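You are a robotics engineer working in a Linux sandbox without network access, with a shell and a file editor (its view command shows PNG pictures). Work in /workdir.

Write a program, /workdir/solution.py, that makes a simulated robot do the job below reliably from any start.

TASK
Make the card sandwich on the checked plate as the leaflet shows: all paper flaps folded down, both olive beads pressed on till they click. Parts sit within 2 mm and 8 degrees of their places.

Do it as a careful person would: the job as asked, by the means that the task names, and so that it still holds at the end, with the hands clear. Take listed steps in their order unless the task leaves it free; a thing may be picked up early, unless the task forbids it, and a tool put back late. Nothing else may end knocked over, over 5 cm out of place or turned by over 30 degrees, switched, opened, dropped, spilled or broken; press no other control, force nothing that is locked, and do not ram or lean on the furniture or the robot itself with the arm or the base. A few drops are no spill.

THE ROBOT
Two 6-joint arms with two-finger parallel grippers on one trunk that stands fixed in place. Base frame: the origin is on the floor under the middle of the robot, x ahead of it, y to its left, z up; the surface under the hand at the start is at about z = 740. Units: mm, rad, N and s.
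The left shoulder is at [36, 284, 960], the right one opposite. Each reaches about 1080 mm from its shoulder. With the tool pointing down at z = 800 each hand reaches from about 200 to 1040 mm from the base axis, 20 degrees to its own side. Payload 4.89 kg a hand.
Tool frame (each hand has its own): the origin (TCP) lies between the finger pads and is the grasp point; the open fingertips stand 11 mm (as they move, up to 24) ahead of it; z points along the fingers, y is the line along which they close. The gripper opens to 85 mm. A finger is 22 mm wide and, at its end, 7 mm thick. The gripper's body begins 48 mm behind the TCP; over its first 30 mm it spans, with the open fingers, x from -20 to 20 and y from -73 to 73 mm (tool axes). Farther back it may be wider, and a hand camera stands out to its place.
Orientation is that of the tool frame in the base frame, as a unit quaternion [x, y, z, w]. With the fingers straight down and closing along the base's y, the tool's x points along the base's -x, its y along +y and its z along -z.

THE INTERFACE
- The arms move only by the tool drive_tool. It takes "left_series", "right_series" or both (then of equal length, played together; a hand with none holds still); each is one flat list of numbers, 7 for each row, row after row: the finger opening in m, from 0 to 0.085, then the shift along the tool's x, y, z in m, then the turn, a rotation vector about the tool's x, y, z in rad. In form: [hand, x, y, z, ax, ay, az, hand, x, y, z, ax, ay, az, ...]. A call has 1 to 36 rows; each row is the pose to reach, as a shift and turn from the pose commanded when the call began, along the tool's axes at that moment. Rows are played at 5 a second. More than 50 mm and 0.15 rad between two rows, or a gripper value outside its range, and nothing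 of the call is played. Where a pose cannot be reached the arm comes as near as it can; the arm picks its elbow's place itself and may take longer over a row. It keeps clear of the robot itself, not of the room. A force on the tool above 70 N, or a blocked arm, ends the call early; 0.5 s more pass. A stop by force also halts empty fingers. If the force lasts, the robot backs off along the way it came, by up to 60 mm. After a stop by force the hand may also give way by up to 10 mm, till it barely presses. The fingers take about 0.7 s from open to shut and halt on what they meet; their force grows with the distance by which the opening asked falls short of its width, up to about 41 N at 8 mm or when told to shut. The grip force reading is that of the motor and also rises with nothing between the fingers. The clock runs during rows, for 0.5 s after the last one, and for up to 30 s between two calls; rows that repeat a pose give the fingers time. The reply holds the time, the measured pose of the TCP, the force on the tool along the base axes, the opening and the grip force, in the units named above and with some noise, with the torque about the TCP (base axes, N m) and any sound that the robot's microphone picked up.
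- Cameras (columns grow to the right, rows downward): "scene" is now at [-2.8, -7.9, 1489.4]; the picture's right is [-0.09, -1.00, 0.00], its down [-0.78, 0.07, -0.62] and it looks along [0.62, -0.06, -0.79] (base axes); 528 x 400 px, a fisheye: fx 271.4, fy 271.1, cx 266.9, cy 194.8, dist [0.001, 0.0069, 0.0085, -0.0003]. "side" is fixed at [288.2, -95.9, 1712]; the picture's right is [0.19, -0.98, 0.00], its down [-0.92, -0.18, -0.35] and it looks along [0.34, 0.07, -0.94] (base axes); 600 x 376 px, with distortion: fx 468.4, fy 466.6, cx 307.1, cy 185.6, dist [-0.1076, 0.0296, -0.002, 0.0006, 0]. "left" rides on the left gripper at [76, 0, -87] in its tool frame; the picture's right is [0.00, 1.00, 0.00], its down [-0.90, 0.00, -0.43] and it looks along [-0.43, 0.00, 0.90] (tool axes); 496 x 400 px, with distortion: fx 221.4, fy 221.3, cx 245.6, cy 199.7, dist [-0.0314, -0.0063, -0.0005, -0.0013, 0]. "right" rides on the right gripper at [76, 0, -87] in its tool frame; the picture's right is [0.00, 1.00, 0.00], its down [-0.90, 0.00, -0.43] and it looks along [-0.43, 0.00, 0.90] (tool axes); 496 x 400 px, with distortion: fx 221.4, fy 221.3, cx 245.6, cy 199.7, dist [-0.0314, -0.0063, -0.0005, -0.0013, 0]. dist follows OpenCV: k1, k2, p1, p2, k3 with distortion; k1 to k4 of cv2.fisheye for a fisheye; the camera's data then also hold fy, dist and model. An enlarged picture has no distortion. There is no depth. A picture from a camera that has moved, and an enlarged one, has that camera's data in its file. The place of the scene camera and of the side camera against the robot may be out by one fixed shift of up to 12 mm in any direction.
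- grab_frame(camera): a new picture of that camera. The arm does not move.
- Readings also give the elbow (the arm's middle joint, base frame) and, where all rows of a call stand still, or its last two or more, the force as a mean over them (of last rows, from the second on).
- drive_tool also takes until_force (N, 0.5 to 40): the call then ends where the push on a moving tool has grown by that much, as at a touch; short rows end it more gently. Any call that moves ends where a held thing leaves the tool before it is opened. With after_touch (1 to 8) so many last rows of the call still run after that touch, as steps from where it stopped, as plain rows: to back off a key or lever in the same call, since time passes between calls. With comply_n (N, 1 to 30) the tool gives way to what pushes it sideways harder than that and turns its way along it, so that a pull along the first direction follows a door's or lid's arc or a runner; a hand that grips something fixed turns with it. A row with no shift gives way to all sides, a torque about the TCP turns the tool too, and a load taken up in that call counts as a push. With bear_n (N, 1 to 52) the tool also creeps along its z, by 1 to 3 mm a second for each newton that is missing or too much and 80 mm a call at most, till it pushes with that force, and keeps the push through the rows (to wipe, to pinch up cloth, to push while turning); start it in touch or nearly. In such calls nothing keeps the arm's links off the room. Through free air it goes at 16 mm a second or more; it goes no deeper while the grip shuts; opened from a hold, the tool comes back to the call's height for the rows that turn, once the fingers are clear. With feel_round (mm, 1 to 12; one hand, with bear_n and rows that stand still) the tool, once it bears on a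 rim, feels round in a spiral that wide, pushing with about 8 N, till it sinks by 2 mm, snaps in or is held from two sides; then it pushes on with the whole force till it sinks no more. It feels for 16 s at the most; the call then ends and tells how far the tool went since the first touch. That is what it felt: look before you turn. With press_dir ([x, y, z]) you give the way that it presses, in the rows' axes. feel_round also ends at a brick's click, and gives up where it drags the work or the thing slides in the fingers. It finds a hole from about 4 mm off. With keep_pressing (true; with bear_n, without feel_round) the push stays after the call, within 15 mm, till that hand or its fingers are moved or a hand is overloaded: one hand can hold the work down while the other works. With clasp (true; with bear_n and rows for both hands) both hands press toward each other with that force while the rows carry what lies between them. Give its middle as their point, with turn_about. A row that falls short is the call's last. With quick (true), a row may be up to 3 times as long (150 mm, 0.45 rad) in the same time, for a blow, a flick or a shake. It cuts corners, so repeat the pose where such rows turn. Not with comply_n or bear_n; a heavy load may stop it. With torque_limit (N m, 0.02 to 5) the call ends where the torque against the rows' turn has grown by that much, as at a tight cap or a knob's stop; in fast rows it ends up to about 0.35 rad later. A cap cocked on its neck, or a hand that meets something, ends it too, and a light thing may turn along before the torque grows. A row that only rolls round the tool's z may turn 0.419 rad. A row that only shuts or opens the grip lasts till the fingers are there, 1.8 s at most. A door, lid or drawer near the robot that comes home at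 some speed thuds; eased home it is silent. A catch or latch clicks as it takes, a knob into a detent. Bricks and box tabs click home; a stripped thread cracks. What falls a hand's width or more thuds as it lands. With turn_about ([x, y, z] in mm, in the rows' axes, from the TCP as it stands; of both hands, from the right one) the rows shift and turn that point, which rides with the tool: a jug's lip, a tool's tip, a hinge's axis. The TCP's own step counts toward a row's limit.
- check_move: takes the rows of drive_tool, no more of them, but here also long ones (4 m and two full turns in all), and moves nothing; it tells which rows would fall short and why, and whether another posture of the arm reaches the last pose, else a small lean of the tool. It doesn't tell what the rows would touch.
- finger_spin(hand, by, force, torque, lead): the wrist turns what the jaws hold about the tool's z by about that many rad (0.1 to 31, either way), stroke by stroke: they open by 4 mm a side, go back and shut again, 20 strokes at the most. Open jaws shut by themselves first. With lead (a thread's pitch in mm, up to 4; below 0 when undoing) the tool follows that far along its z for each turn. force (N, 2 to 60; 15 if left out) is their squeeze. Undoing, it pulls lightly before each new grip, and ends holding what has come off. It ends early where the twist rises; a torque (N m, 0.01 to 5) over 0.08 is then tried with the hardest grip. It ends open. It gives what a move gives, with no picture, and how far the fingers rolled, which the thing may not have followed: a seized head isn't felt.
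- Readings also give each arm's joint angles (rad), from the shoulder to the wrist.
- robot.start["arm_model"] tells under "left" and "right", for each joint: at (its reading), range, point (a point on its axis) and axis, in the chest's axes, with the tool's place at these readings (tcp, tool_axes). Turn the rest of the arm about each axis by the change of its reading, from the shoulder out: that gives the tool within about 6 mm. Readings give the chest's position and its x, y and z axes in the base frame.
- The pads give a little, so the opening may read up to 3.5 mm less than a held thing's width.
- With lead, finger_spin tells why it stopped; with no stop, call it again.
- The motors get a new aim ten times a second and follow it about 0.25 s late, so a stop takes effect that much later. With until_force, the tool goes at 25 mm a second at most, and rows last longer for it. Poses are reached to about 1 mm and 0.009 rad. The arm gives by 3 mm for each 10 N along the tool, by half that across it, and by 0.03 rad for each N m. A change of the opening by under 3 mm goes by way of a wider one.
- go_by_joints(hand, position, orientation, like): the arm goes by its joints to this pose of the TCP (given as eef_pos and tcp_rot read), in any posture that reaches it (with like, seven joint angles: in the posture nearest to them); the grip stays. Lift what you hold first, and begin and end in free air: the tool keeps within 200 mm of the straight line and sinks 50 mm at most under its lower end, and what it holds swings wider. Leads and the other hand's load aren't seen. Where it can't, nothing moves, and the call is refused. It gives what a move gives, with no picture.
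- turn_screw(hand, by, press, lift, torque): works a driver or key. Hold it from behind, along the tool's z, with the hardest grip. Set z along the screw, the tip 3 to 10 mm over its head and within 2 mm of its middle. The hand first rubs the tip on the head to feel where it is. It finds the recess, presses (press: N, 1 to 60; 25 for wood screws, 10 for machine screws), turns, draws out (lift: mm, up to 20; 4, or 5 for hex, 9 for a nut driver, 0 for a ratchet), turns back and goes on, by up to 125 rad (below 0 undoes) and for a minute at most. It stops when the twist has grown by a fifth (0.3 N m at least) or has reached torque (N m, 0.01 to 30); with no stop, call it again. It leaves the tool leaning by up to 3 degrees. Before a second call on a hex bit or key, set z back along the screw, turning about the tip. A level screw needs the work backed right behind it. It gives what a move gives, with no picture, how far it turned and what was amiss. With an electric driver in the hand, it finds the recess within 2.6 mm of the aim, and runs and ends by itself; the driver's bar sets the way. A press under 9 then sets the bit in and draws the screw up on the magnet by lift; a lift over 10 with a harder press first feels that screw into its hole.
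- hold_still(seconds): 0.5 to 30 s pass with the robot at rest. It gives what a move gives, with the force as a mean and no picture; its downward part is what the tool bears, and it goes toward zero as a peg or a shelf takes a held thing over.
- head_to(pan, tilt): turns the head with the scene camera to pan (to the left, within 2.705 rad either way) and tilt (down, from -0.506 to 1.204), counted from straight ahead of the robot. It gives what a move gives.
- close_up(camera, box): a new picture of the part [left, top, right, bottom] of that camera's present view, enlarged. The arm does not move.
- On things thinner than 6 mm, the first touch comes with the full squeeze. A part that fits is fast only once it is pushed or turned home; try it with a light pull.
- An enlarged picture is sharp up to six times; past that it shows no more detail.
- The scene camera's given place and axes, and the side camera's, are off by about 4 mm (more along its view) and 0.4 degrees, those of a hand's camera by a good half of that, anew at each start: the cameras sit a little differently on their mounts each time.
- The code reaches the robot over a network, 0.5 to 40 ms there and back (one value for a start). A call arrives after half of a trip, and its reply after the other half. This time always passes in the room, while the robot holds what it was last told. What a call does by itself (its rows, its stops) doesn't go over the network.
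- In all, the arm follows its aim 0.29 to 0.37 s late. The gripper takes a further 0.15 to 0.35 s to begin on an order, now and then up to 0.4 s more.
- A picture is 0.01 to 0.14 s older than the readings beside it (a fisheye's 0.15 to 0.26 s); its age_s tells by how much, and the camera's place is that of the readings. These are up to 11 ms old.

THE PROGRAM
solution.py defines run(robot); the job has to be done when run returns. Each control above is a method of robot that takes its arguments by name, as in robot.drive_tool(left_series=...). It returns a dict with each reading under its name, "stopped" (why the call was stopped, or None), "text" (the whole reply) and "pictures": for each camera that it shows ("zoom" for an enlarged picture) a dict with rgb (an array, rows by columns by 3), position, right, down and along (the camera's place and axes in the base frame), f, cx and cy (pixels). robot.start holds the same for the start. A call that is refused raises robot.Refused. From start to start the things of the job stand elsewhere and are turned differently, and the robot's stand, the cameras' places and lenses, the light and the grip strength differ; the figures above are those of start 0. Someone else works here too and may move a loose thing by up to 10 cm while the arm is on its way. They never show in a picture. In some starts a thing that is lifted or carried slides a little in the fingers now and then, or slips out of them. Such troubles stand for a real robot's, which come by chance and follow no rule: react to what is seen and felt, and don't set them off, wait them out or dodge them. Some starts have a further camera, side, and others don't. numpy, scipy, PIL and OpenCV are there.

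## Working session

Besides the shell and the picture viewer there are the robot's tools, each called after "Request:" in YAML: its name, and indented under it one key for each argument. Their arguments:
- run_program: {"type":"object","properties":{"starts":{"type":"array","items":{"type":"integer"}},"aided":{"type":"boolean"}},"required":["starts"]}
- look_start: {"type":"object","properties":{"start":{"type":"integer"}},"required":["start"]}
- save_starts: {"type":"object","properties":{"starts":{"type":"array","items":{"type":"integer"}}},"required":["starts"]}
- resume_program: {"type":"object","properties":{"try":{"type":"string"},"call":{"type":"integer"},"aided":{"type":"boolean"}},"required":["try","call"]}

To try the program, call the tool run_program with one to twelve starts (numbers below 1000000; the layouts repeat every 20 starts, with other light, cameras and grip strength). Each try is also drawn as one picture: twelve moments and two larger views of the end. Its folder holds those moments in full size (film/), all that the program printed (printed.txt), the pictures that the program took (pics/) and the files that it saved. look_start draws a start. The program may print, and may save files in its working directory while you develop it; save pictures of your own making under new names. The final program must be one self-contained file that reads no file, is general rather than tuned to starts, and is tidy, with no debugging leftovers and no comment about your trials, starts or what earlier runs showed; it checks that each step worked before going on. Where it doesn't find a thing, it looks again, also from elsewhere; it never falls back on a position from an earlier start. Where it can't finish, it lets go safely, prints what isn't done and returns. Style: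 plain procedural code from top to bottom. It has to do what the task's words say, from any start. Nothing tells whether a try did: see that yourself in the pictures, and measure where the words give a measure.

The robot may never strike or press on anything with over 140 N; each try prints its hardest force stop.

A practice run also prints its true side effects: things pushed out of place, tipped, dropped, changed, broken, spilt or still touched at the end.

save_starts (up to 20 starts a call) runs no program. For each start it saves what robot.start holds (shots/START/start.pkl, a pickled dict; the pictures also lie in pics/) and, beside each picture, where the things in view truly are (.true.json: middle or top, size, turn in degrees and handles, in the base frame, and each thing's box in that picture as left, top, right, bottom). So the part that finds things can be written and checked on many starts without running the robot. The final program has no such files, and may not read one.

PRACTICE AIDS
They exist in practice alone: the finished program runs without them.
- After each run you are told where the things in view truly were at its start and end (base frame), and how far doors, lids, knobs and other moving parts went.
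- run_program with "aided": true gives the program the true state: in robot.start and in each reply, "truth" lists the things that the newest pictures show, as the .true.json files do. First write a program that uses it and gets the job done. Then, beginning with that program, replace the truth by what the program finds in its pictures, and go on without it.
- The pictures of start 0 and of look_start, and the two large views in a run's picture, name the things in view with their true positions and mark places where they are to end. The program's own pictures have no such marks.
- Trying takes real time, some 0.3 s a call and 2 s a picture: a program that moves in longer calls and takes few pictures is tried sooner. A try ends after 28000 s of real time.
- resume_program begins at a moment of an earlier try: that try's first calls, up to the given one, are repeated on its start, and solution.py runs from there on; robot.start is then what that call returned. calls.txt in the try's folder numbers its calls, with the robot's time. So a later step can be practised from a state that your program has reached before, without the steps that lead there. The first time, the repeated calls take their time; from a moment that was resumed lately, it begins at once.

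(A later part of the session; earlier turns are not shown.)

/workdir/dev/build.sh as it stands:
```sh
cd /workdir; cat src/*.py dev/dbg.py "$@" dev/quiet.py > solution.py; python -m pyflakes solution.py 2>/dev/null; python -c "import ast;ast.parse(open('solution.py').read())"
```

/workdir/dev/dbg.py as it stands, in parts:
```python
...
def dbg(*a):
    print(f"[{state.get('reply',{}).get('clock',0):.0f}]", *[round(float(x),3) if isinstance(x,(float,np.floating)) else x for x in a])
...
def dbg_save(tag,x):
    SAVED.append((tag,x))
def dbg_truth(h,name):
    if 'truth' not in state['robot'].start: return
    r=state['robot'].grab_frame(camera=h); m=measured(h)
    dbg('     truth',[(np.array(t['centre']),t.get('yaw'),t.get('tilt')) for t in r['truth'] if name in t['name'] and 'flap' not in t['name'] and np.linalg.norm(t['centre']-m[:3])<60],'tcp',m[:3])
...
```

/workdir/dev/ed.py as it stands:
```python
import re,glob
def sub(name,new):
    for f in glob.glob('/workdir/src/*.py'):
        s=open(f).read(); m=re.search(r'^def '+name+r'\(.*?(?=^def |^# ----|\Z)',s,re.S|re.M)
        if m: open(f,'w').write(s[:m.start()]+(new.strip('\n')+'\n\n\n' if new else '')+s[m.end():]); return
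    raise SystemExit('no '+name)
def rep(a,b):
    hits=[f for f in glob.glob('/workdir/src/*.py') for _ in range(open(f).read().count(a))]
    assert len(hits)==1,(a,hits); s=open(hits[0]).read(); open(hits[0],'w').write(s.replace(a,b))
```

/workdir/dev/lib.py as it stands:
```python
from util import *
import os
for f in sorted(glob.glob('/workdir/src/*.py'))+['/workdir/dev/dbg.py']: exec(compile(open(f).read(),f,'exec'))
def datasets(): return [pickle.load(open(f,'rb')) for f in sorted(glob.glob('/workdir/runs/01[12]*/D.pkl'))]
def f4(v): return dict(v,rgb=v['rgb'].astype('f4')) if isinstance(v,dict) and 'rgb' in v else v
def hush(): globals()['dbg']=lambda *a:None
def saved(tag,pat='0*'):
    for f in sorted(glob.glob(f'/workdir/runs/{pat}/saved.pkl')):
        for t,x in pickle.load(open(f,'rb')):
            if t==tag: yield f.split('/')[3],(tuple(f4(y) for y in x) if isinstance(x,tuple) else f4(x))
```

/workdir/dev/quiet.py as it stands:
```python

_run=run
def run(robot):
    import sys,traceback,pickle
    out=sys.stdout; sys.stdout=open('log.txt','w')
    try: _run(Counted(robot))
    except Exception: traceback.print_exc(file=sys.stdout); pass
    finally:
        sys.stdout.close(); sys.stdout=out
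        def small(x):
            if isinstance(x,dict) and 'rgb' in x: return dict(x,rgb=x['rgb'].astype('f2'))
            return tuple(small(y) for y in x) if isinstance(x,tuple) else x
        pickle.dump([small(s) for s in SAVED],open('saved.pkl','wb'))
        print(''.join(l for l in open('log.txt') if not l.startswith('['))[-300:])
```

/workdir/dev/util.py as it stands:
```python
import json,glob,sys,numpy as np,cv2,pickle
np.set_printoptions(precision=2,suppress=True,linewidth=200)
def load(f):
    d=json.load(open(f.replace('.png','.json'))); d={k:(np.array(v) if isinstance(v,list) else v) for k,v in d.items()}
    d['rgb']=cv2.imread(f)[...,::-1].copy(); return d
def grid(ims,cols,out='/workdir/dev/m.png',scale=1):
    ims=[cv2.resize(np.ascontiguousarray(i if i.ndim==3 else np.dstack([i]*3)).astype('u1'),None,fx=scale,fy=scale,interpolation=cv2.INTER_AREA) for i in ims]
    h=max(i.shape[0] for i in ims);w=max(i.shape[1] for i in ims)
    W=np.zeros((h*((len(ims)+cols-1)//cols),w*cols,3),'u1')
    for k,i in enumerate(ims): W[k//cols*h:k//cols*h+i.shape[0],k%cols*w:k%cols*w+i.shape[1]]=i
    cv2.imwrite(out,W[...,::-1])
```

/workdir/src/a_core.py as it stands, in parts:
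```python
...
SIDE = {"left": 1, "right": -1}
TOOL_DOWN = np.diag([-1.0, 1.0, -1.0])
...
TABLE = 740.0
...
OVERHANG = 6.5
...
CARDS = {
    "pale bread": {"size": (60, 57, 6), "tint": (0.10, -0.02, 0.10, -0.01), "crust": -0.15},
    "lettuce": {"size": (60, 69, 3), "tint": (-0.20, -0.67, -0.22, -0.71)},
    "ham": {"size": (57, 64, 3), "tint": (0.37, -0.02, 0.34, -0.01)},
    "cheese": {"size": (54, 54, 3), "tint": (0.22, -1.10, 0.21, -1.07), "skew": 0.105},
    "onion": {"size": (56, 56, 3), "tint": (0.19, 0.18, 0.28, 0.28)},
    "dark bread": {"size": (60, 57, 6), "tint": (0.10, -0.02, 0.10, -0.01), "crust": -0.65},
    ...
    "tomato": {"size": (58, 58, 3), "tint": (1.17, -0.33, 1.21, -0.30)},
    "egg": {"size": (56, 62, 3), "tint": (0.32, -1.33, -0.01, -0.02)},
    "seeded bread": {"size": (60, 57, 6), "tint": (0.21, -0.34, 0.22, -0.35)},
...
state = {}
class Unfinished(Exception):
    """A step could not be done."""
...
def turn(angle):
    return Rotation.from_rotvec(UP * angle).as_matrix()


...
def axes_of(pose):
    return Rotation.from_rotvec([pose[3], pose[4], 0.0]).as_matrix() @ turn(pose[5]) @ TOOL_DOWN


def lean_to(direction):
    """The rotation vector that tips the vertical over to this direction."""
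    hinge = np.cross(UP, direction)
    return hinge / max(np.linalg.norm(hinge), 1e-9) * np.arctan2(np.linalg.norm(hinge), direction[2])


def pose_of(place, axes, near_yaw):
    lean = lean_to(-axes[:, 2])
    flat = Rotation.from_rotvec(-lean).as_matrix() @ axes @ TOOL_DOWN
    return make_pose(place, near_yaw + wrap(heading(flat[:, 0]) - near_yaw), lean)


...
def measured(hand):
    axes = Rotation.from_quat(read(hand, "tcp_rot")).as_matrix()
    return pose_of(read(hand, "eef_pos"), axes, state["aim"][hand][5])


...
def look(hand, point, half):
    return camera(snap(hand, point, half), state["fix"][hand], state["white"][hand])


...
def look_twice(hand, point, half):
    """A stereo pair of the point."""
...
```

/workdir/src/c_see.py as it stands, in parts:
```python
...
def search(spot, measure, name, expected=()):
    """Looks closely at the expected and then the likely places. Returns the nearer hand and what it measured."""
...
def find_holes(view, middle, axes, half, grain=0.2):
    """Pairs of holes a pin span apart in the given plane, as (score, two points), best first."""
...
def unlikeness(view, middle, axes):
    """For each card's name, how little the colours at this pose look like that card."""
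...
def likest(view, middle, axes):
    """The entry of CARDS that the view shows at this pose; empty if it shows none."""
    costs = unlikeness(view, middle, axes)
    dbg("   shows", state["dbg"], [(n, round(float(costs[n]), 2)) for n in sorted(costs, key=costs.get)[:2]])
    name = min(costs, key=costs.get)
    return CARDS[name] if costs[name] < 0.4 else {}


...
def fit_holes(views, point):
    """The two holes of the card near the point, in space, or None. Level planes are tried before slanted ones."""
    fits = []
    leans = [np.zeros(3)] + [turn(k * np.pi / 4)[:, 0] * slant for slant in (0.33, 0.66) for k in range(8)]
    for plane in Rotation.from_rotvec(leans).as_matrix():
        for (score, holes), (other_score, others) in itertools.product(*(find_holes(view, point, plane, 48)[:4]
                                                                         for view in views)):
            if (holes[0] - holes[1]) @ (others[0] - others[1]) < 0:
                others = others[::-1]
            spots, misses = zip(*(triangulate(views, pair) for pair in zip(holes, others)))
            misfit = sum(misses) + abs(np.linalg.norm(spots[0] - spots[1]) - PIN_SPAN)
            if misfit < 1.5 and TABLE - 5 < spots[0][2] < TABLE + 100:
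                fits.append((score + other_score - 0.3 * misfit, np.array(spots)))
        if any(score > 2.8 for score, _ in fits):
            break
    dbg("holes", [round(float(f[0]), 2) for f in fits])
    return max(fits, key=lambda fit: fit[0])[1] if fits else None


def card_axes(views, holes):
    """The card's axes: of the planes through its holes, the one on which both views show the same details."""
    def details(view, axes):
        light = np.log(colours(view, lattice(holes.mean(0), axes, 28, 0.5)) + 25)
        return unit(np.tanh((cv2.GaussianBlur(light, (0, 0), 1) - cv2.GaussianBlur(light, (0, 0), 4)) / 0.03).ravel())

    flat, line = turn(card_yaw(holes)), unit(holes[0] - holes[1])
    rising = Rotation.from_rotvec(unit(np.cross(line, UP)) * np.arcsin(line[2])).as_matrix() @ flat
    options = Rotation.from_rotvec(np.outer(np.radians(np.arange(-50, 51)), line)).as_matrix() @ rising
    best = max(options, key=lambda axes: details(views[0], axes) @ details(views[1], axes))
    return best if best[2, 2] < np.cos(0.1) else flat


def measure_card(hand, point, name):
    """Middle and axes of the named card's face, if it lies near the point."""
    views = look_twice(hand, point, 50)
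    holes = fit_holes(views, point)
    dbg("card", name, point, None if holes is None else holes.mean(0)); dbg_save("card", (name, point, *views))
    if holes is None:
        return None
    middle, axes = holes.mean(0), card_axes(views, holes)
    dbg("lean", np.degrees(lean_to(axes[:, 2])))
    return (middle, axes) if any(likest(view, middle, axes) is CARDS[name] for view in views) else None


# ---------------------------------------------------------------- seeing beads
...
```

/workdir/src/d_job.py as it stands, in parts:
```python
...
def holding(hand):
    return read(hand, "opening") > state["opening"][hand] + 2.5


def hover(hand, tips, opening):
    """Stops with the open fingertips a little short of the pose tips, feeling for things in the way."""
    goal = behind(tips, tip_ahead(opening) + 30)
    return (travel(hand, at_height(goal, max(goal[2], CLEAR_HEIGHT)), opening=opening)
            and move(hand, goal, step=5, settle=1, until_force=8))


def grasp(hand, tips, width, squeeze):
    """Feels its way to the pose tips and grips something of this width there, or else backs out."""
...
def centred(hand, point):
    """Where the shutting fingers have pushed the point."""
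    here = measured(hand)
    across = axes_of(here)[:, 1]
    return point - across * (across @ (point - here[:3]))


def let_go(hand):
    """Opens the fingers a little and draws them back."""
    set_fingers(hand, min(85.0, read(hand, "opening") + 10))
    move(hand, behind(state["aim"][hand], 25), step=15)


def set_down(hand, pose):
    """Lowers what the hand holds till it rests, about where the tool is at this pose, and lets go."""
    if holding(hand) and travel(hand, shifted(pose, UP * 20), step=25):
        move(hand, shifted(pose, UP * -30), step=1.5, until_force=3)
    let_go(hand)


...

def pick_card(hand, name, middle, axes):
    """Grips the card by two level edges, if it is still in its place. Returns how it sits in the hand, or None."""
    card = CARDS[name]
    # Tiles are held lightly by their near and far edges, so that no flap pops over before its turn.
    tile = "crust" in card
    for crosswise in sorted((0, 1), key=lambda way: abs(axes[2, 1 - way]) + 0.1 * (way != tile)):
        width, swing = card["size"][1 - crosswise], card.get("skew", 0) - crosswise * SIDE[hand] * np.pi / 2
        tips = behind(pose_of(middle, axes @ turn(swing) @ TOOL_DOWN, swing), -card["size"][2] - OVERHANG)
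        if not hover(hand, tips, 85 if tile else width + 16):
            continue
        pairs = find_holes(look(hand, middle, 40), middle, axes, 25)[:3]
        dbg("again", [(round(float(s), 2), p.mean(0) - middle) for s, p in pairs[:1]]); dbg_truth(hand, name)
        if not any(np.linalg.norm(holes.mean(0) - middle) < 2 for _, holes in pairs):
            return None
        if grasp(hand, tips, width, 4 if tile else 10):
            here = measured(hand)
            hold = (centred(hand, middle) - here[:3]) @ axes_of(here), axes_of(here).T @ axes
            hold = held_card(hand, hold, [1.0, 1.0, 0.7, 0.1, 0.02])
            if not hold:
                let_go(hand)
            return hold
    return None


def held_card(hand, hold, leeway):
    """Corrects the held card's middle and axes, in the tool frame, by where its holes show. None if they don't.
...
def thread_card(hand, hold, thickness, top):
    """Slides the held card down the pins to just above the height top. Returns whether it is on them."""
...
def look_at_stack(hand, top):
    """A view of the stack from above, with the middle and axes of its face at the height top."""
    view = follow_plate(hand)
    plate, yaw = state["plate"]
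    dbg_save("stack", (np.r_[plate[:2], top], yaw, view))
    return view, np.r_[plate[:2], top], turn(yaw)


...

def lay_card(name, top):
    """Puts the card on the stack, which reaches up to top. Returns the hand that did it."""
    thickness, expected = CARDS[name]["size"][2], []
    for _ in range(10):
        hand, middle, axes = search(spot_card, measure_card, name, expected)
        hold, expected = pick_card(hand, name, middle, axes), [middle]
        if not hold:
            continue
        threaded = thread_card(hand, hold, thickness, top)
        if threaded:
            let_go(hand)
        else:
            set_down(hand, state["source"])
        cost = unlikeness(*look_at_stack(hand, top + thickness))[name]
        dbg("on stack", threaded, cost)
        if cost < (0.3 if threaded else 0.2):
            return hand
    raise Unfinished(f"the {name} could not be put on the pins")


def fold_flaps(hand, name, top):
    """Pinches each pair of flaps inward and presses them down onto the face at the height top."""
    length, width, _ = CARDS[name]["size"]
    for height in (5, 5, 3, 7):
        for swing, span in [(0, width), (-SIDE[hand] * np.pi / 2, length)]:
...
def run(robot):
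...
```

Request:
run_program:
  starts: [0,1]
  aided: true

```text
start 0: the program ran to its end; ended at 2086 s after 1481 calls; force stops 0; side effects: none; picture: runs/024_start0/film.png
truly, at the start (base frame, mm): pale bread tile middle [557.0, 115.0, 767.0], turned -90.0 degrees; punched lettuce card middle [733.0, -265.0, 766.0], turned -86.0 degrees; punched ham card middle [733.0, 195.0, 766.0], turned -96.0 degrees; punched cheese card middle [733.0, -160.0, 766.0], turned -82.0 degrees; punched onion card middle [645.0, -265.0, 766.0], turned -93.0 degrees; dark bread tile middle [557.0, -185.0, 767.0], turned -90.0 degrees; punched bacon card middle [645.0, 90.0, 766.0], turned -86.0 degrees; punched tomato card middle [733.0, 90.0, 766.0], turned -96.0 degrees; punched egg card middle [645.0, 195.0, 766.0], turned -82.0 degrees; seeded bread tile middle [645.0, -160.0, 767.0], turned -90.0 degrees; olive bead middle [626.0, 281.0, 750.0], turned 24.0 degrees; olive bead middle [487.0, -132.0, 750.0], turned 170.0 degrees; dark bread tile right flap middle [557.0, -216.0, 775.0], turned to 67.0 degrees (shut 180.0, open 0.0); dark bread tile near flap middle [524.0, -185.0, 775.0], turned to 60.0 degrees (shut 180.0, open 0.0); dark bread tile far flap middle [590.0, -185.0, 775.0], turned to 64.0 degrees (shut 180.0, open 0.0); dark bread tile left flap middle [557.0, -154.0, 775.0], turned to 70.0 degrees (shut 180.0, open 0.0)
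truly, at the end (base frame, mm): pale bread tile middle [574.0, 55.0, 755.0], turned -81.0 degrees; punched lettuce card middle [615.0, -35.0, 767.0], turned -90.0 degrees; punched ham card middle [616.0, -35.0, 771.0], turned -90.0 degrees; punched cheese card middle [721.0, -104.0, 754.0], turned -84.0 degrees; punched onion card middle [616.0, -35.0, 774.0], turned -90.0 degrees; dark bread tile middle [587.0, -109.0, 764.0], turned -95.0 degrees; punched bacon card middle [616.0, -35.0, 777.0], turned -90.0 degrees; punched tomato card middle [666.0, 19.0, 764.0], turned -84.0 degrees; punched egg card middle [618.0, 64.0, 764.0], turned -89.0 degrees; seeded bread tile middle [616.0, -35.0, 782.0], turned -90.0 degrees; olive bead middle [626.0, 281.0, 750.0], turned 24.0 degrees; olive bead middle [487.0, -132.0, 750.0], turned 170.0 degrees; blue napkin middle [644.0, -507.0, 764.0], its own corners [[699.0, -451.0, 779.0], [635.0, -461.0, 753.0], [592.0, -610.0, 773.0], [722.0, -535.0, 754.0]], 25% lying open; yellow napkin middle [738.0, 435.0, 758.0], its own corners [[684.0, 446.0, 740.0], [670.0, 389.0, 774.0], [853.0, 468.0, 771.0], [780.0, 395.0, 740.0]], 26% lying open; dark bread tile right flap middle [584.0, -140.0, 762.0], turned to 66.6 degrees (shut 180.0, open 0.0); dark bread tile near flap middle [556.0, -109.0, 772.0], turned to 90.7 degrees (shut 180.0, open 0.0)
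truly, parts that move: dark bread tile right flap turns from 180 (shut) to 0 (open) degrees: 67 at the start, 66.6 to 67 on the way, 66.6 at the end; dark bread tile near flap turns from 180 (shut) to 0 (open) degrees: 60 at the start, 60 to 94.2 on the way, 90.7 at the end; dark bread tile far flap turns from 180 (shut) to 0 (open) degrees: 64 at the start, 64 to 99.9 on the way, 99.7 at the end; dark bread tile left flap turns from 180 (shut) to 0 (open) degrees: 70 at the start, 69.6 to 86.7 on the way, 86.6 at the end; pale bread tile right flap turns from 180 (shut) to 0 (open) degrees: 67 at the start, 67 to 84.5 on the way, 80 at the end; pale bread tile near flap turns from 180 (shut) to 0 (open) degrees: 60 at the start, 60 to 94.9 on the way, 90.8 at the end; pale bread tile far flap turns from 180 (shut) to 0 (open) degrees: 64 at the start, 17.5 to 96.5 on the way, 17.5 at the end; pale bread tile left flap turns from 180 (shut) to 0 (open) degrees: 70 at the start, 69.9 to 72.5 on the way, 71.5 at the end
LOST the pale bread was not found
LOST the cheese could not be put on the pins
LOST the dark bread could not be put on the pins
LOST the tomato could not be put on the pins
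LOST the egg could not be put on the pins

start 1: the program ran to its end; ended at 1115 s after 955 calls; force stops 0; side effects: none; picture: runs/024_start1/film.png
truly, at the start (base frame, mm): pale bread tile middle [607.0, 115.0, 767.0], turned -90.0 degrees; punched lettuce card middle [783.0, -265.0, 766.0], turned -86.0 degrees; punched ham card middle [783.0, 195.0, 766.0], turned -96.0 degrees; punched cheese card middle [783.0, -160.0, 766.0], turned -82.0 degrees; punched onion card middle [695.0, -265.0, 766.0], turned -93.0 degrees; dark bread tile middle [607.0, -185.0, 767.0], turned -90.0 degrees; punched bacon card middle [695.0, 90.0, 766.0], turned -86.0 degrees; punched tomato card middle [783.0, 90.0, 766.0], turned -96.0 degrees; punched egg card middle [695.0, 195.0, 766.0], turned -82.0 degrees; seeded bread tile middle [695.0, -160.0, 767.0], turned -90.0 degrees; olive bead middle [542.0, -57.0, 750.0], turned -31.0 degrees; olive bead middle [821.0, -83.0, 762.0], turned -173.0 degrees; dark bread tile right flap middle [607.0, -216.0, 775.0], turned to 67.0 degrees (shut 180.0, open 0.0); dark bread tile far flap middle [640.0, -185.0, 775.0], turned to 64.0 degrees (shut 180.0, open 0.0); dark bread tile near flap middle [574.0, -185.0, 775.0], turned to 60.0 degrees (shut 180.0, open 0.0); dark bread tile left flap middle [607.0, -154.0, 775.0], turned to 70.0 degrees (shut 180.0, open 0.0)
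truly, at the end (base frame, mm): pale bread tile middle [662.0, -29.0, 769.0], turned -92.0 degrees; punched lettuce card middle [687.0, -74.0, 774.0], turned -89.0 degrees; punched ham card middle [682.0, -5.0, 774.0], turned -87.0 degrees; punched cheese card middle [772.0, -151.0, 766.0], turned -81.0 degrees; punched onion card middle [689.0, -235.0, 763.0], turned -92.0 degrees; dark bread tile middle [663.0, -29.0, 779.0], turned -91.0 degrees; punched bacon card middle [693.0, 97.0, 766.0], turned -86.0 degrees; punched tomato card middle [781.0, 97.0, 766.0], turned -96.0 degrees; punched egg card middle [692.0, 202.0, 766.0], turned -82.0 degrees; seeded bread tile middle [695.0, -153.0, 767.0], turned -90.0 degrees; olive bead middle [542.0, -57.0, 750.0], turned -31.0 degrees; olive bead middle [821.0, -75.0, 762.0], turned -173.0 degrees; blue napkin middle [694.0, -507.0, 764.0], its own corners [[749.0, -451.0, 779.0], [685.0, -461.0, 753.0], [642.0, -610.0, 773.0], [772.0, -535.0, 754.0]], 25% lying open; yellow napkin middle [780.0, 441.0, 763.0], its own corners [[733.0, 455.0, 740.0], [703.0, 406.0, 792.0], [880.0, 419.0, 768.0], [821.0, 405.0, 740.0]], 20% lying open
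truly, parts that move: dark bread tile right flap turns from 180 (shut) to 0 (open) degrees: 67 at the start, 66.7 to 180 on the way, 180 at the end; dark bread tile far flap turns from 180 (shut) to 0 (open) degrees: 64 at the start, 64 to 180 on the way, 180 at the end; dark bread tile near flap turns from 180 (shut) to 0 (open) degrees: 60 at the start, 60 to 180 on the way, 180 at the end; dark bread tile left flap turns from 180 (shut) to 0 (open) degrees: 70 at the start, 69.4 to 180 on the way, 180 at the end; pale bread tile right flap turns from 180 (shut) to 0 (open) degrees: 67 at the start, 67 to 180 on the way, 180 at the end; pale bread tile near flap turns from 180 (shut) to 0 (open) degrees: 60 at the start, 60 to 180 on the way, 180 at the end; pale bread tile far flap turns from 180 (shut) to 0 (open) degrees: 64 at the start, 64 to 180 on the way, 180 at the end; pale bread tile left flap turns from 180 (shut) to 0 (open) degrees: 70 at the start, 69.9 to 180 on the way, 180 at the end
LOST the lettuce was not found
LOST the cheese could not be put on the pins
LOST the plate was lost from sight
Stopped: the plate was lost from sight. Not done: bacon, tomato, egg, seeded bread, dark bread flaps, left bead, right bead.
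```

```bash
cd /workdir; cat > dev/sum3.py <<'E'
import sys,re,glob
n=int(sys.argv[2]) if len(sys.argv)>2 else 600
for f in sorted(glob.glob(f'/workdir/runs/{sys.argv[1]}*/log.txt')):
    print('##',f.split('/')[3]); out=''
    for l in open(f):
        l=re.sub(r'^\[\d+\] +','',l.strip()); l=re.sub(r'array|np.float\d+|[(),]','',l); l=re.sub(r' +',' ',l).replace('[ ','[').replace(' ]',']')
        r0=lambda s:re.sub(r'-?\d+\.\d*',lambda m:str(round(float(m.group()))),s)
        tip=re.search(r'tip ([\d.]+)',l)
        if l.startswith('====='): out+='\n'+l[6:]+':'
        elif l.startswith('DROP'): out=out[:out.rindex(':')+1]+' DROP'+r0(l[l.index('['):])
        elif l.startswith('card'): out+=' | '+r0(l[l.index('] ')+2:])
        elif l.startswith('lean') and '[0. 0. 0.]' not in l.replace('-',''): out+='L'+r0(l[5:]).replace(' 0]',']')
        elif l.startswith('again []'): out+=' gone'
        elif l.startswith('grip '): out+=' grip'+tip.group(1)+'/'+r0(re.search(r'op ([\d.]+ [\d.]+)',l).group(1))
        elif l.startswith('held'): out+=' H'+r0(l[l.index('] ')+2:]).replace('[[0 0 0] [0 0]]','').replace('[[','[').replace(']]',']').replace('] [','|')
        elif 'stopped' in l: out+=' S'+re.search(r'(\d*)\}',l).group(1)+'@'+tip.group(1)
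        elif l.startswith('on stack'): out+=' '+l[9:]
        elif 'heard' in l: out+=' '+l[l.index('heard')+6:-2]
    for l in out.strip().split('\n'): print(l[:n])
E
python dev/sum3.py 024 520
```

```text
## 024_start0
pale bread: DROP[579 58 863] False 0.833 | None | [557 -185 770] | [733 195 766] | [579 59 757] S4@763.6 S4@765.7 | [579 58 757] | [557 -185 770] | [733 195 766] | [579 59 757] S4@758.9 | [577 57 757] | [557 -185 770] | [577 57 756] | [733 195 766] | [557 -185 770] | [813 161 777]L[1 -52] | [814 172 781]L[4 -50] | None | [577 57 757] | [733 195 766] | [557 -185 770] | None | [577 57 757] | [557 -185 770] | [733 195 767] | [827 -133 773]L[-78 -11] | [733 195 766] | [577 57 757] | [557 -185 769] | [826 -133 774]L[-79
lettuce: DROP[733 -264 863] False 0.813 | [734 -265 767] grip756.5/69 33 H H True 0.049
ham: DROP[732 195 864] False 1.178 | [733 193 766] grip755.6/64 38 H[0 -1 0|0 0] H True 0.036
cheese: DROP[692 -116 863] False 0.743 | None | [740 460 808]L[-55 -44] gone | [728 447 772]L[43 -4] | [731 443 782] grip770.2/44 0 | [728 440 781] grip768.8/43 0 grip769.5/44 0 | [727 437 782]L[3 -11] grip769.8/44 0 grip770.2/43 0 | [728 435 781]L[4 -13] grip768.8/45 0 | [729 433 781]L[4 -12] grip768.8/44 0 grip768.8/43 0 | [730 432 781]L[4 -13] grip768.9/44 0 grip768.3/43 0 | [731 431 781]L[5 -11] grip768.5/44 0 grip769.2/44 0
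onion: DROP[635 -185 864] False 0.399 | None | None | [636 -185 773] S4@770.0 grip770.2/56 35 H H True 0.062
dark bread: DROP[592 -96 864] False 0.591 | None | [577 58 757] S4@758.8 | [574 54 757]L[-6 4] S4@763.5 S4@768.7 | [575 54 756] S4@760.6 S4@765.7 | [574 55 757] S4@761.1 S4@765.6 | [575 55 756] S4@761.0 S4@765.5 | [575 54 757] S4@761.0 S4@765.6 | [575 54 757] S4@761.4 S4@765.5 | [574 55 757] S4@761.3 S4@765.4 | [574 55 757] S4@761.1 S4@765.4
bacon: DROP[617 18 863] False 0.618 | [627 52 755]L[-10 -22] | [628 23 771]L[-12 10] S4@769.6 grip769.7/66 34 H[0 0 0|-1 0] H True 0.074
tomato: DROP[661 14 864] False 0.498 | None | [615 -35 778] | [662 15 766]L[-17 17] S4@766.2 S4@765.8 | [662 15 766]L[-17 17] S4@766.5 S4@765.8 | [662 15 766]L[-17 17] S4@766.0 S4@765.8 | [663 15 765]L[-17 17] S4@766.5 S4@765.7 | [662 15 766]L[-17 17] S4@766.4 S4@765.9 | [662 15 766]L[-17 17] S4@766.4 S4@765.5 | [663 15 765]L[-17 17] S4@766.3 S4@766.0 | [663 15 765]L[-17 17] S4@766.6 S4@765.6 | [662 15 766]L[-18 18] S4@767.0 S4@766.3
egg: DROP[620 53 863] False 0.646 | None | [695 -118 765]L[-4 20] | [619 53 768] S4@766.1 S@767.0 grip767.0/53 0 | [618 63 764]L[2 -8] S4@768.5 S4@763.9 | [618 63 764]L[2 -8] S4@768.6 S4@764.1 | [618 63 764]L[2 -8] S4@768.7 S4@764.1 | [618 63 764]L[2 -8] S4@768.5 S4@764.1 | [618 63 764]L[2 -8] S4@768.4 S4@764.1 | [618 63 764]L[2 -8] S4@768.4 S4@764.1 | [618 63 765]L[2 -8] S4@768.5 S4@764.2 | [618 63 765]L[2 -8] S4@768.6 S4@764.2
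seeded bread: DROP[621 -85 864] False 0.406 | None | None | [653 -94 773]L[14 20] S4@763.7 grip764.4/56 34 H[-1 0 0|0 0] H True 0.041
bead left:
bead right:
## 024_start1
pale bread: DROP[614 100 863] False 0.812 | [613 100 770] | [607 -185 770] | [614 100 769]L[-8 8] S4@759.4 grip758.9/60 23 H[-1 0 0|0 0] H[0 0 1|0 0] S4@812.5 True 0.048
lettuce: DROP[683 -66 861] False 0.659 | None | None | [672 -67 771]L[2 7] gone | [665 -34 772] | [665 -34 772] | None | [656 -76 766]L[8 0] | [666 -33 771] | [783 -160 767] | None | [783 -160 767] | None | [783 -160 768] | None | [665 -33 772] | [783 -160 767] | [706 -2 765]L[-7 6]
ham: DROP[683 -3 863] False 0.158
cheese: DROP[771 -147 863] False 0.727 | [771 -148 767] grip757.7/54 38 H H H S4@813.1 H[0 0 -1|0 0] S4@813.0 H[0 0 -1|0 0] S4@813.0 H[0 0 -1|0 0] S4@813.0 S3@757.7 False 0.794 | [771 -147 768] grip758.0/54 37 H[0 0 0|-1 0] H S4@813.4 H[0 0 -1|0 0] S4@813.3 H[0 0 -1|0 0] S4@813.4 H[0 0 -1|0 0] S4@813.5 H[0 0 -1|0 0] S4@813.3 S3@757.9 False 0.785 | [771 -147 767] grip756.7/54 37 H H S4@812.0 H[0 0 -1|0 0] S4@812.1 H[0 0 -1|0 0] S4@811.9 H[0 0 -1|0 0] S4@811.8 H[0 0 -1|0 0] S4@812.2 S3@756.5 False 0.783 | [770 -147 7
onion: DROP[690 -236 865] False 0.497 | [689 -234 765]L[-21 1] grip755.0/56 42 H H S4@815.2 H[0 0 -3|0 0] S4@812.3 H S4@813.3 H[0 0 -1|0 0] S4@813.1 H[0 0 -1|0 0] S4@813.3 S3@755.0
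dark bread: DROP[609 -165 862] False 0.446 | [608 -165 770] grip756.5/61 24 H H True 0.155
```

```bash
cd /workdir/dev; cat > v3.py <<'E'
from lib import *
hush(); state['plate']=(np.zeros(3),0.)
want=eval(sys.argv[2]); ims=[]
S=list(saved('card',sys.argv[1]))
for r,n,xy in want:
    c=[(np.linalg.norm(p[:2]-xy),k) for k,(run,(name,p,*vs)) in enumerate(S) if run.endswith(r) and name.startswith(n)]
    vs=S[min(c)[1]][1][2:]; ims+=[v['rgb'].clip(0,255)[::-1,::-1] for v in vs]
grid(ims,4,scale=0.6)
E
python v3.py '024*' "[('t0','pale',(574,55)),('t0','dark',(587,-109)),('t0','tomato',(666,19)),('t0','egg',(618,64)),('t1','lett',(687,-74)),('t1','chee',(772,-151))]"
```

```text
(no output)
```

View /workdir/dev/m.png

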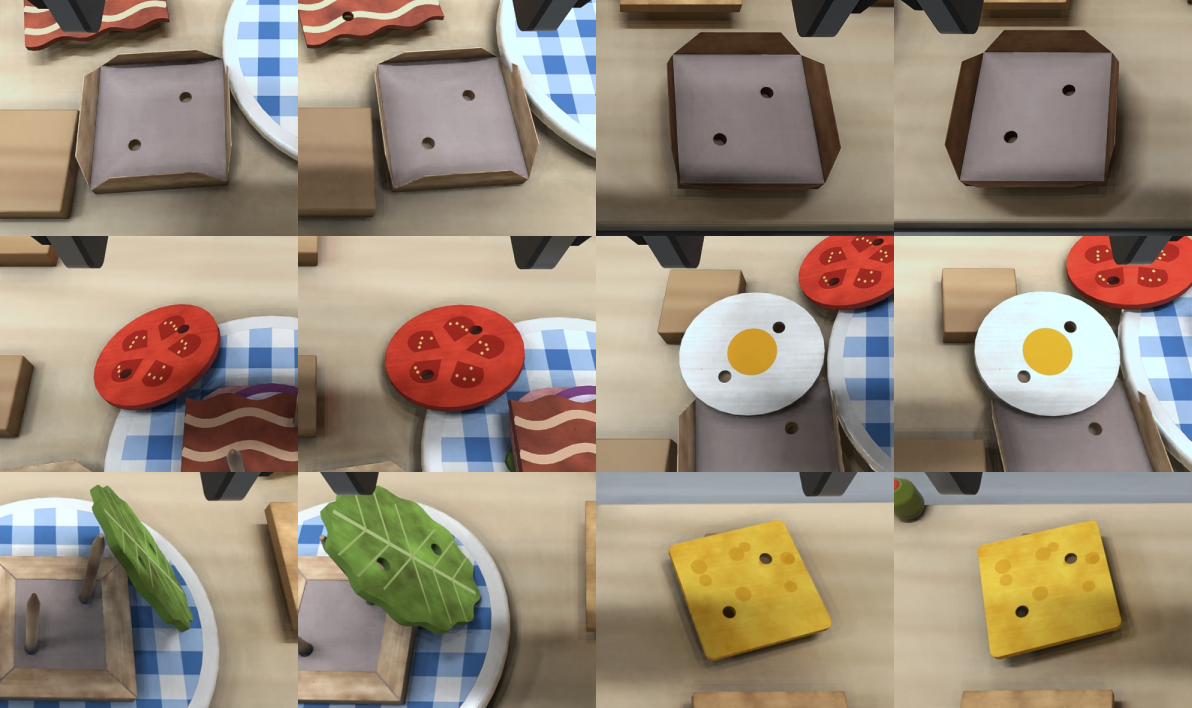

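```bash
cd /workdir; grep -A4 "holes \[" runs/024_start0/log.txt | python -c "
import sys,re
L=[l for l in sys.stdin]; out=[]
for i,l in enumerate(L[:-3]):
    if 'holes [' in l and 'shows' in L[i+3]:
        s=max(eval(l[l.index('holes')+6:])); c=re.search(r\"\[\('(\w+)[ \w]*', ([\d.]+)\",L[i+3]); out.append((s,c.group(1),float(c.group(2))))
print(*[f'{s}:{n}:{c}' for s,n,c in sorted(out) if s<2.6 or c>0.14])"; cd dev; cat > e.py <<'E'
from ed import *
for n,t in (('lettuce','-0.71)'),('ham','0.34, -0.01)'),('onion','0.28, 0.28)'),('tomato','-0.30)'),('egg','-0.01, -0.02)')):
    rep(t+'},',t+', "round": True},')
sub('pick_card','''
def card_grip(hand, card, axes, tried):
    """Swing, width, offset along the edge and spare opening of the best grip unlike those tried in vain."""
    # Tiles are best held by their near and far edges, where no flap pops over before its turn.
    best = np.pi / 2 * ("crust" in card)
    angles, offsets = (np.arange(-3, 5), (0, -7, 7)) if "round" in card else (np.array([0, 4]), (0, -12, 12, -22, 22))

    def swing(angle):
        return card.get("skew", 0) - SIDE[hand] * angle

    def cost(grip):
        angle, offset, spare = grip
        alike = sum(np.exp(-np.linalg.norm(np.subtract(grip, old) / [0.6, 20, 20])) for old in tried)
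        return abs(axes[2] @ turn(swing(angle))[:, 1]) + 0.06 * abs(angle - best) + 0.005 * abs(offset) + alike

    angle, offset, spare = min(itertools.product(angles * np.pi / 8, offsets, (6,) if tried else (16,)), key=cost)
    tried.append((angle, offset, spare))
    return swing(angle), np.hypot(card["size"][0] * np.sin(angle), card["size"][1] * np.cos(angle)), offset, spare


def pick_card(hand, name, middle, axes, tried):
    """Grips the card by two edges, if it is still in its place. Returns how it sits in the hand, or None."""
    card = CARDS[name]
    flaps, squeeze = (9, 4) if "crust" in card else (0, 10)
    for _ in range(4):
        swing, width, offset, spare = card_grip(hand, card, axes, tried)
        tool = axes @ turn(swing) @ TOOL_DOWN
        tips = pose_of(middle + tool @ [offset, 0, card["size"][2] + OVERHANG], tool, swing)
        if not hover(hand, tips, min(85.0, width + flaps + spare)):
            continue
        pairs = find_holes(look(hand, middle, 40), middle, axes, 25)[:3]
        dbg("again", [(round(float(s), 2), p.mean(0) - middle) for s, p in pairs[:1]]); dbg_truth(hand, name)
        if not any(np.linalg.norm(holes.mean(0) - middle) < 2 for _, holes in pairs):
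            return None
        if grasp(hand, tips, width, squeeze):
            here = measured(hand)
            hold = (centred(hand, middle) - here[:3]) @ axes_of(here), axes_of(here).T @ axes
            hold = held_card(hand, hold, [1.0, 1.0, 0.7, 0.1, 0.02])
            if hold:
                tried.clear()
            else:
                let_go(hand)
            return hold
    return None
''')
sub('lay_card','''
def lay_card(name, top):
    """Puts the card on the stack, which reaches up to top. Returns the hand that did it."""
    thickness, expected, tried = CARDS[name]["size"][2], [], []
    for _ in range(10):
        hand, middle, axes = search(spot_card, measure_card, name, expected)
        hold, expected = pick_card(hand, name, middle, axes, tried), [middle]
        if not hold:
            continue
        threaded = thread_card(hand, hold, thickness, top)
        if not holding(hand):
            expected = [np.r_[measured(hand)[:2], state["centre"][2]]]
        if threaded:
            let_go(hand)
        else:
            set_down(hand, state["source"])
        view, face, axes = look_at_stack(hand, top + thickness)
        dbg("on stack", threaded, unlikeness(view, face, axes)[name])
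        if unlikeness(view, face, axes)[name] < (0.3 if threaded else 0.15):
            loose = not threaded and measure_card(hand, face, name)
            if not loose or np.linalg.norm(loose[0] - face) < 3:
                return hand
    raise Unfinished(f"the {name} could not be put on the pins")
''')
E
python e.py
```

```text
0.98:bacon:0.2 1.08:seeded:0.31 1.36:seeded:0.28 1.76:cheese:0.23 1.87:seeded:0.18 1.94:cheese:0.06 1.95:seeded:0.18 1.98:bacon:0.08 2.08:cheese:0.14 2.11:cheese:0.12 2.22:cheese:0.15 2.25:cheese:0.14 2.25:cheese:0.14 2.3:cheese:0.14 2.33:cheese:0.14
```

```bash
cd /workdir/dev; cat > e.py <<'E'
from ed import *
rep('''    best = max(options, key=lambda axes: details(views[0], axes) @ details(views[1], axes))
    return best if best[2, 2] < np.cos(0.1) else flat''','''    matches = [details(views[0], axes) @ details(views[1], axes) for axes in options]
    best = options[np.argmax(matches)]
    dbg("match", max(matches))
    if max(matches) < 0.6 or best[2, 2] < 0.6:
        return None
    return best if best[2, 2] < np.cos(0.1) else flat''')
rep('''the one on which both views show the same details."""''','''the one where both views show the same details, or None."""''')
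sub('card_grip','''
def card_grip(hand, card, axes, tried):
    """Swing, width and offset along the edge of the best grip that is unlike those tried in vain."""
    # Tiles are best held by their near and far edges, where no flap pops over before its turn.
    best = np.pi / 2 * ("crust" in card)
    eighths, offsets = (range(-3, 5), (0, -7, 7)) if "round" in card else ((0, 4), (0, -12, 12, -22, 22))

    def swing(angle):
        return card.get("skew", 0) - SIDE[hand] * angle

    def cost(grip):
        angle, offset = grip
        alike = sum(np.exp(-np.linalg.norm(np.subtract(grip, old) / [0.5, 15])) for old in tried[1:])
        return abs(axes[2] @ turn(swing(angle))[:, 1]) + 0.06 * abs(angle - best) + 0.005 * abs(offset) + alike

    angle, offset = min(itertools.product(np.multiply(eighths, np.pi / 8), offsets), key=cost)
    tried.append((angle, offset))
    return swing(angle), np.hypot(card["size"][0] * np.sin(angle), card["size"][1] * np.cos(angle)), offset
''')
rep('''        swing, width, offset, spare = card_grip(hand, card, axes, tried)
''','''        spare = 6 if tried else 16
        swing, width, offset = card_grip(hand, card, axes, tried)
''')
E
python e.py; cat > c1.py <<'E'
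from lib import *
import lib,time
L=[]; lib.dbg=lambda *a:L.append(a)
state['plate']=(np.zeros(3),0.)
res=[];seen=[]
for run,(name,p,*vs) in saved('card',sys.argv[1]):
    if any(np.linalg.norm(p-q)<1.5 for q in seen): continue
    seen.append(p); holes=fit_holes(vs,p)
    if holes is None: continue
    s=max(L[-1][1]); ax=card_axes(vs,holes); m=L[-1][1]
    if m<0.78 or s<2.6: res.append(f"{m:.2f}/{s}{holes.mean(0).round().astype(int)}{'X' if ax is None else ''}")
print(*sorted(res))
E
python c1.py '024*'
```

```text
0.11/1.76[740 460 808]X 0.22/1.12[672 -67 771]X 0.25/2.08[727 437 782]X 0.26/2.25[729 433 781]X 0.26/2.33[731 431 781]X 0.26/2.3[728 435 781]X 0.27/2.25[730 432 781]X 0.32/2.22[728 440 781]X 0.37/1.42[655 -76 766]X 0.37/2.11[731 443 782]X 0.42/1.65[665 -33 772]X 0.46/2.09[665 -34 772]X 0.47/1.87[ 827 -133  773]X 0.47/1.94[728 447 772]X 0.47/1.95[665 -34 772]X 0.49/0.98[627  52 755]X 0.50/1.95[ 826 -133  774]X 0.67/1.23[706  -2 765] 0.67/1.36[814 172 781] 0.68/1.08[813 161 777] 0.68/3.07[ 696 -258  767] 0.69/1.98[615 -35 778] 0.74/3.76[614 100 769] 0.76/3.61[574  54 757]
```

```bash
cd /workdir/dev; cat > e.py <<'E'
from ed import *
rep('max(matches) < 0.6','max(matches) < 0.55')
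rep('if misfit < 1.5 and TABLE - 5','if score + other_score > 1.7 and misfit < 1.5 and TABLE - 5')
sub('measure_card','''
def measure_card(hand, point, name):
    """Middle and axes of the named card's face, if it lies near the point."""
    views = look_twice(hand, point, 50)
    holes = fit_holes(views, point)
    dbg("card", name, point, None if holes is None else holes.mean(0)); dbg_save("card", (name, point, *views))
    axes = None if holes is None else card_axes(views, holes)
    dbg("lean", axes is not None and np.degrees(lean_to(axes[:, 2])))
    if axes is None or all(likest(view, holes.mean(0), axes) is not CARDS[name] for view in views):
        return None
    return holes.mean(0), axes
''')
E
python e.py; sh build.sh
```

```text
(no output)
```

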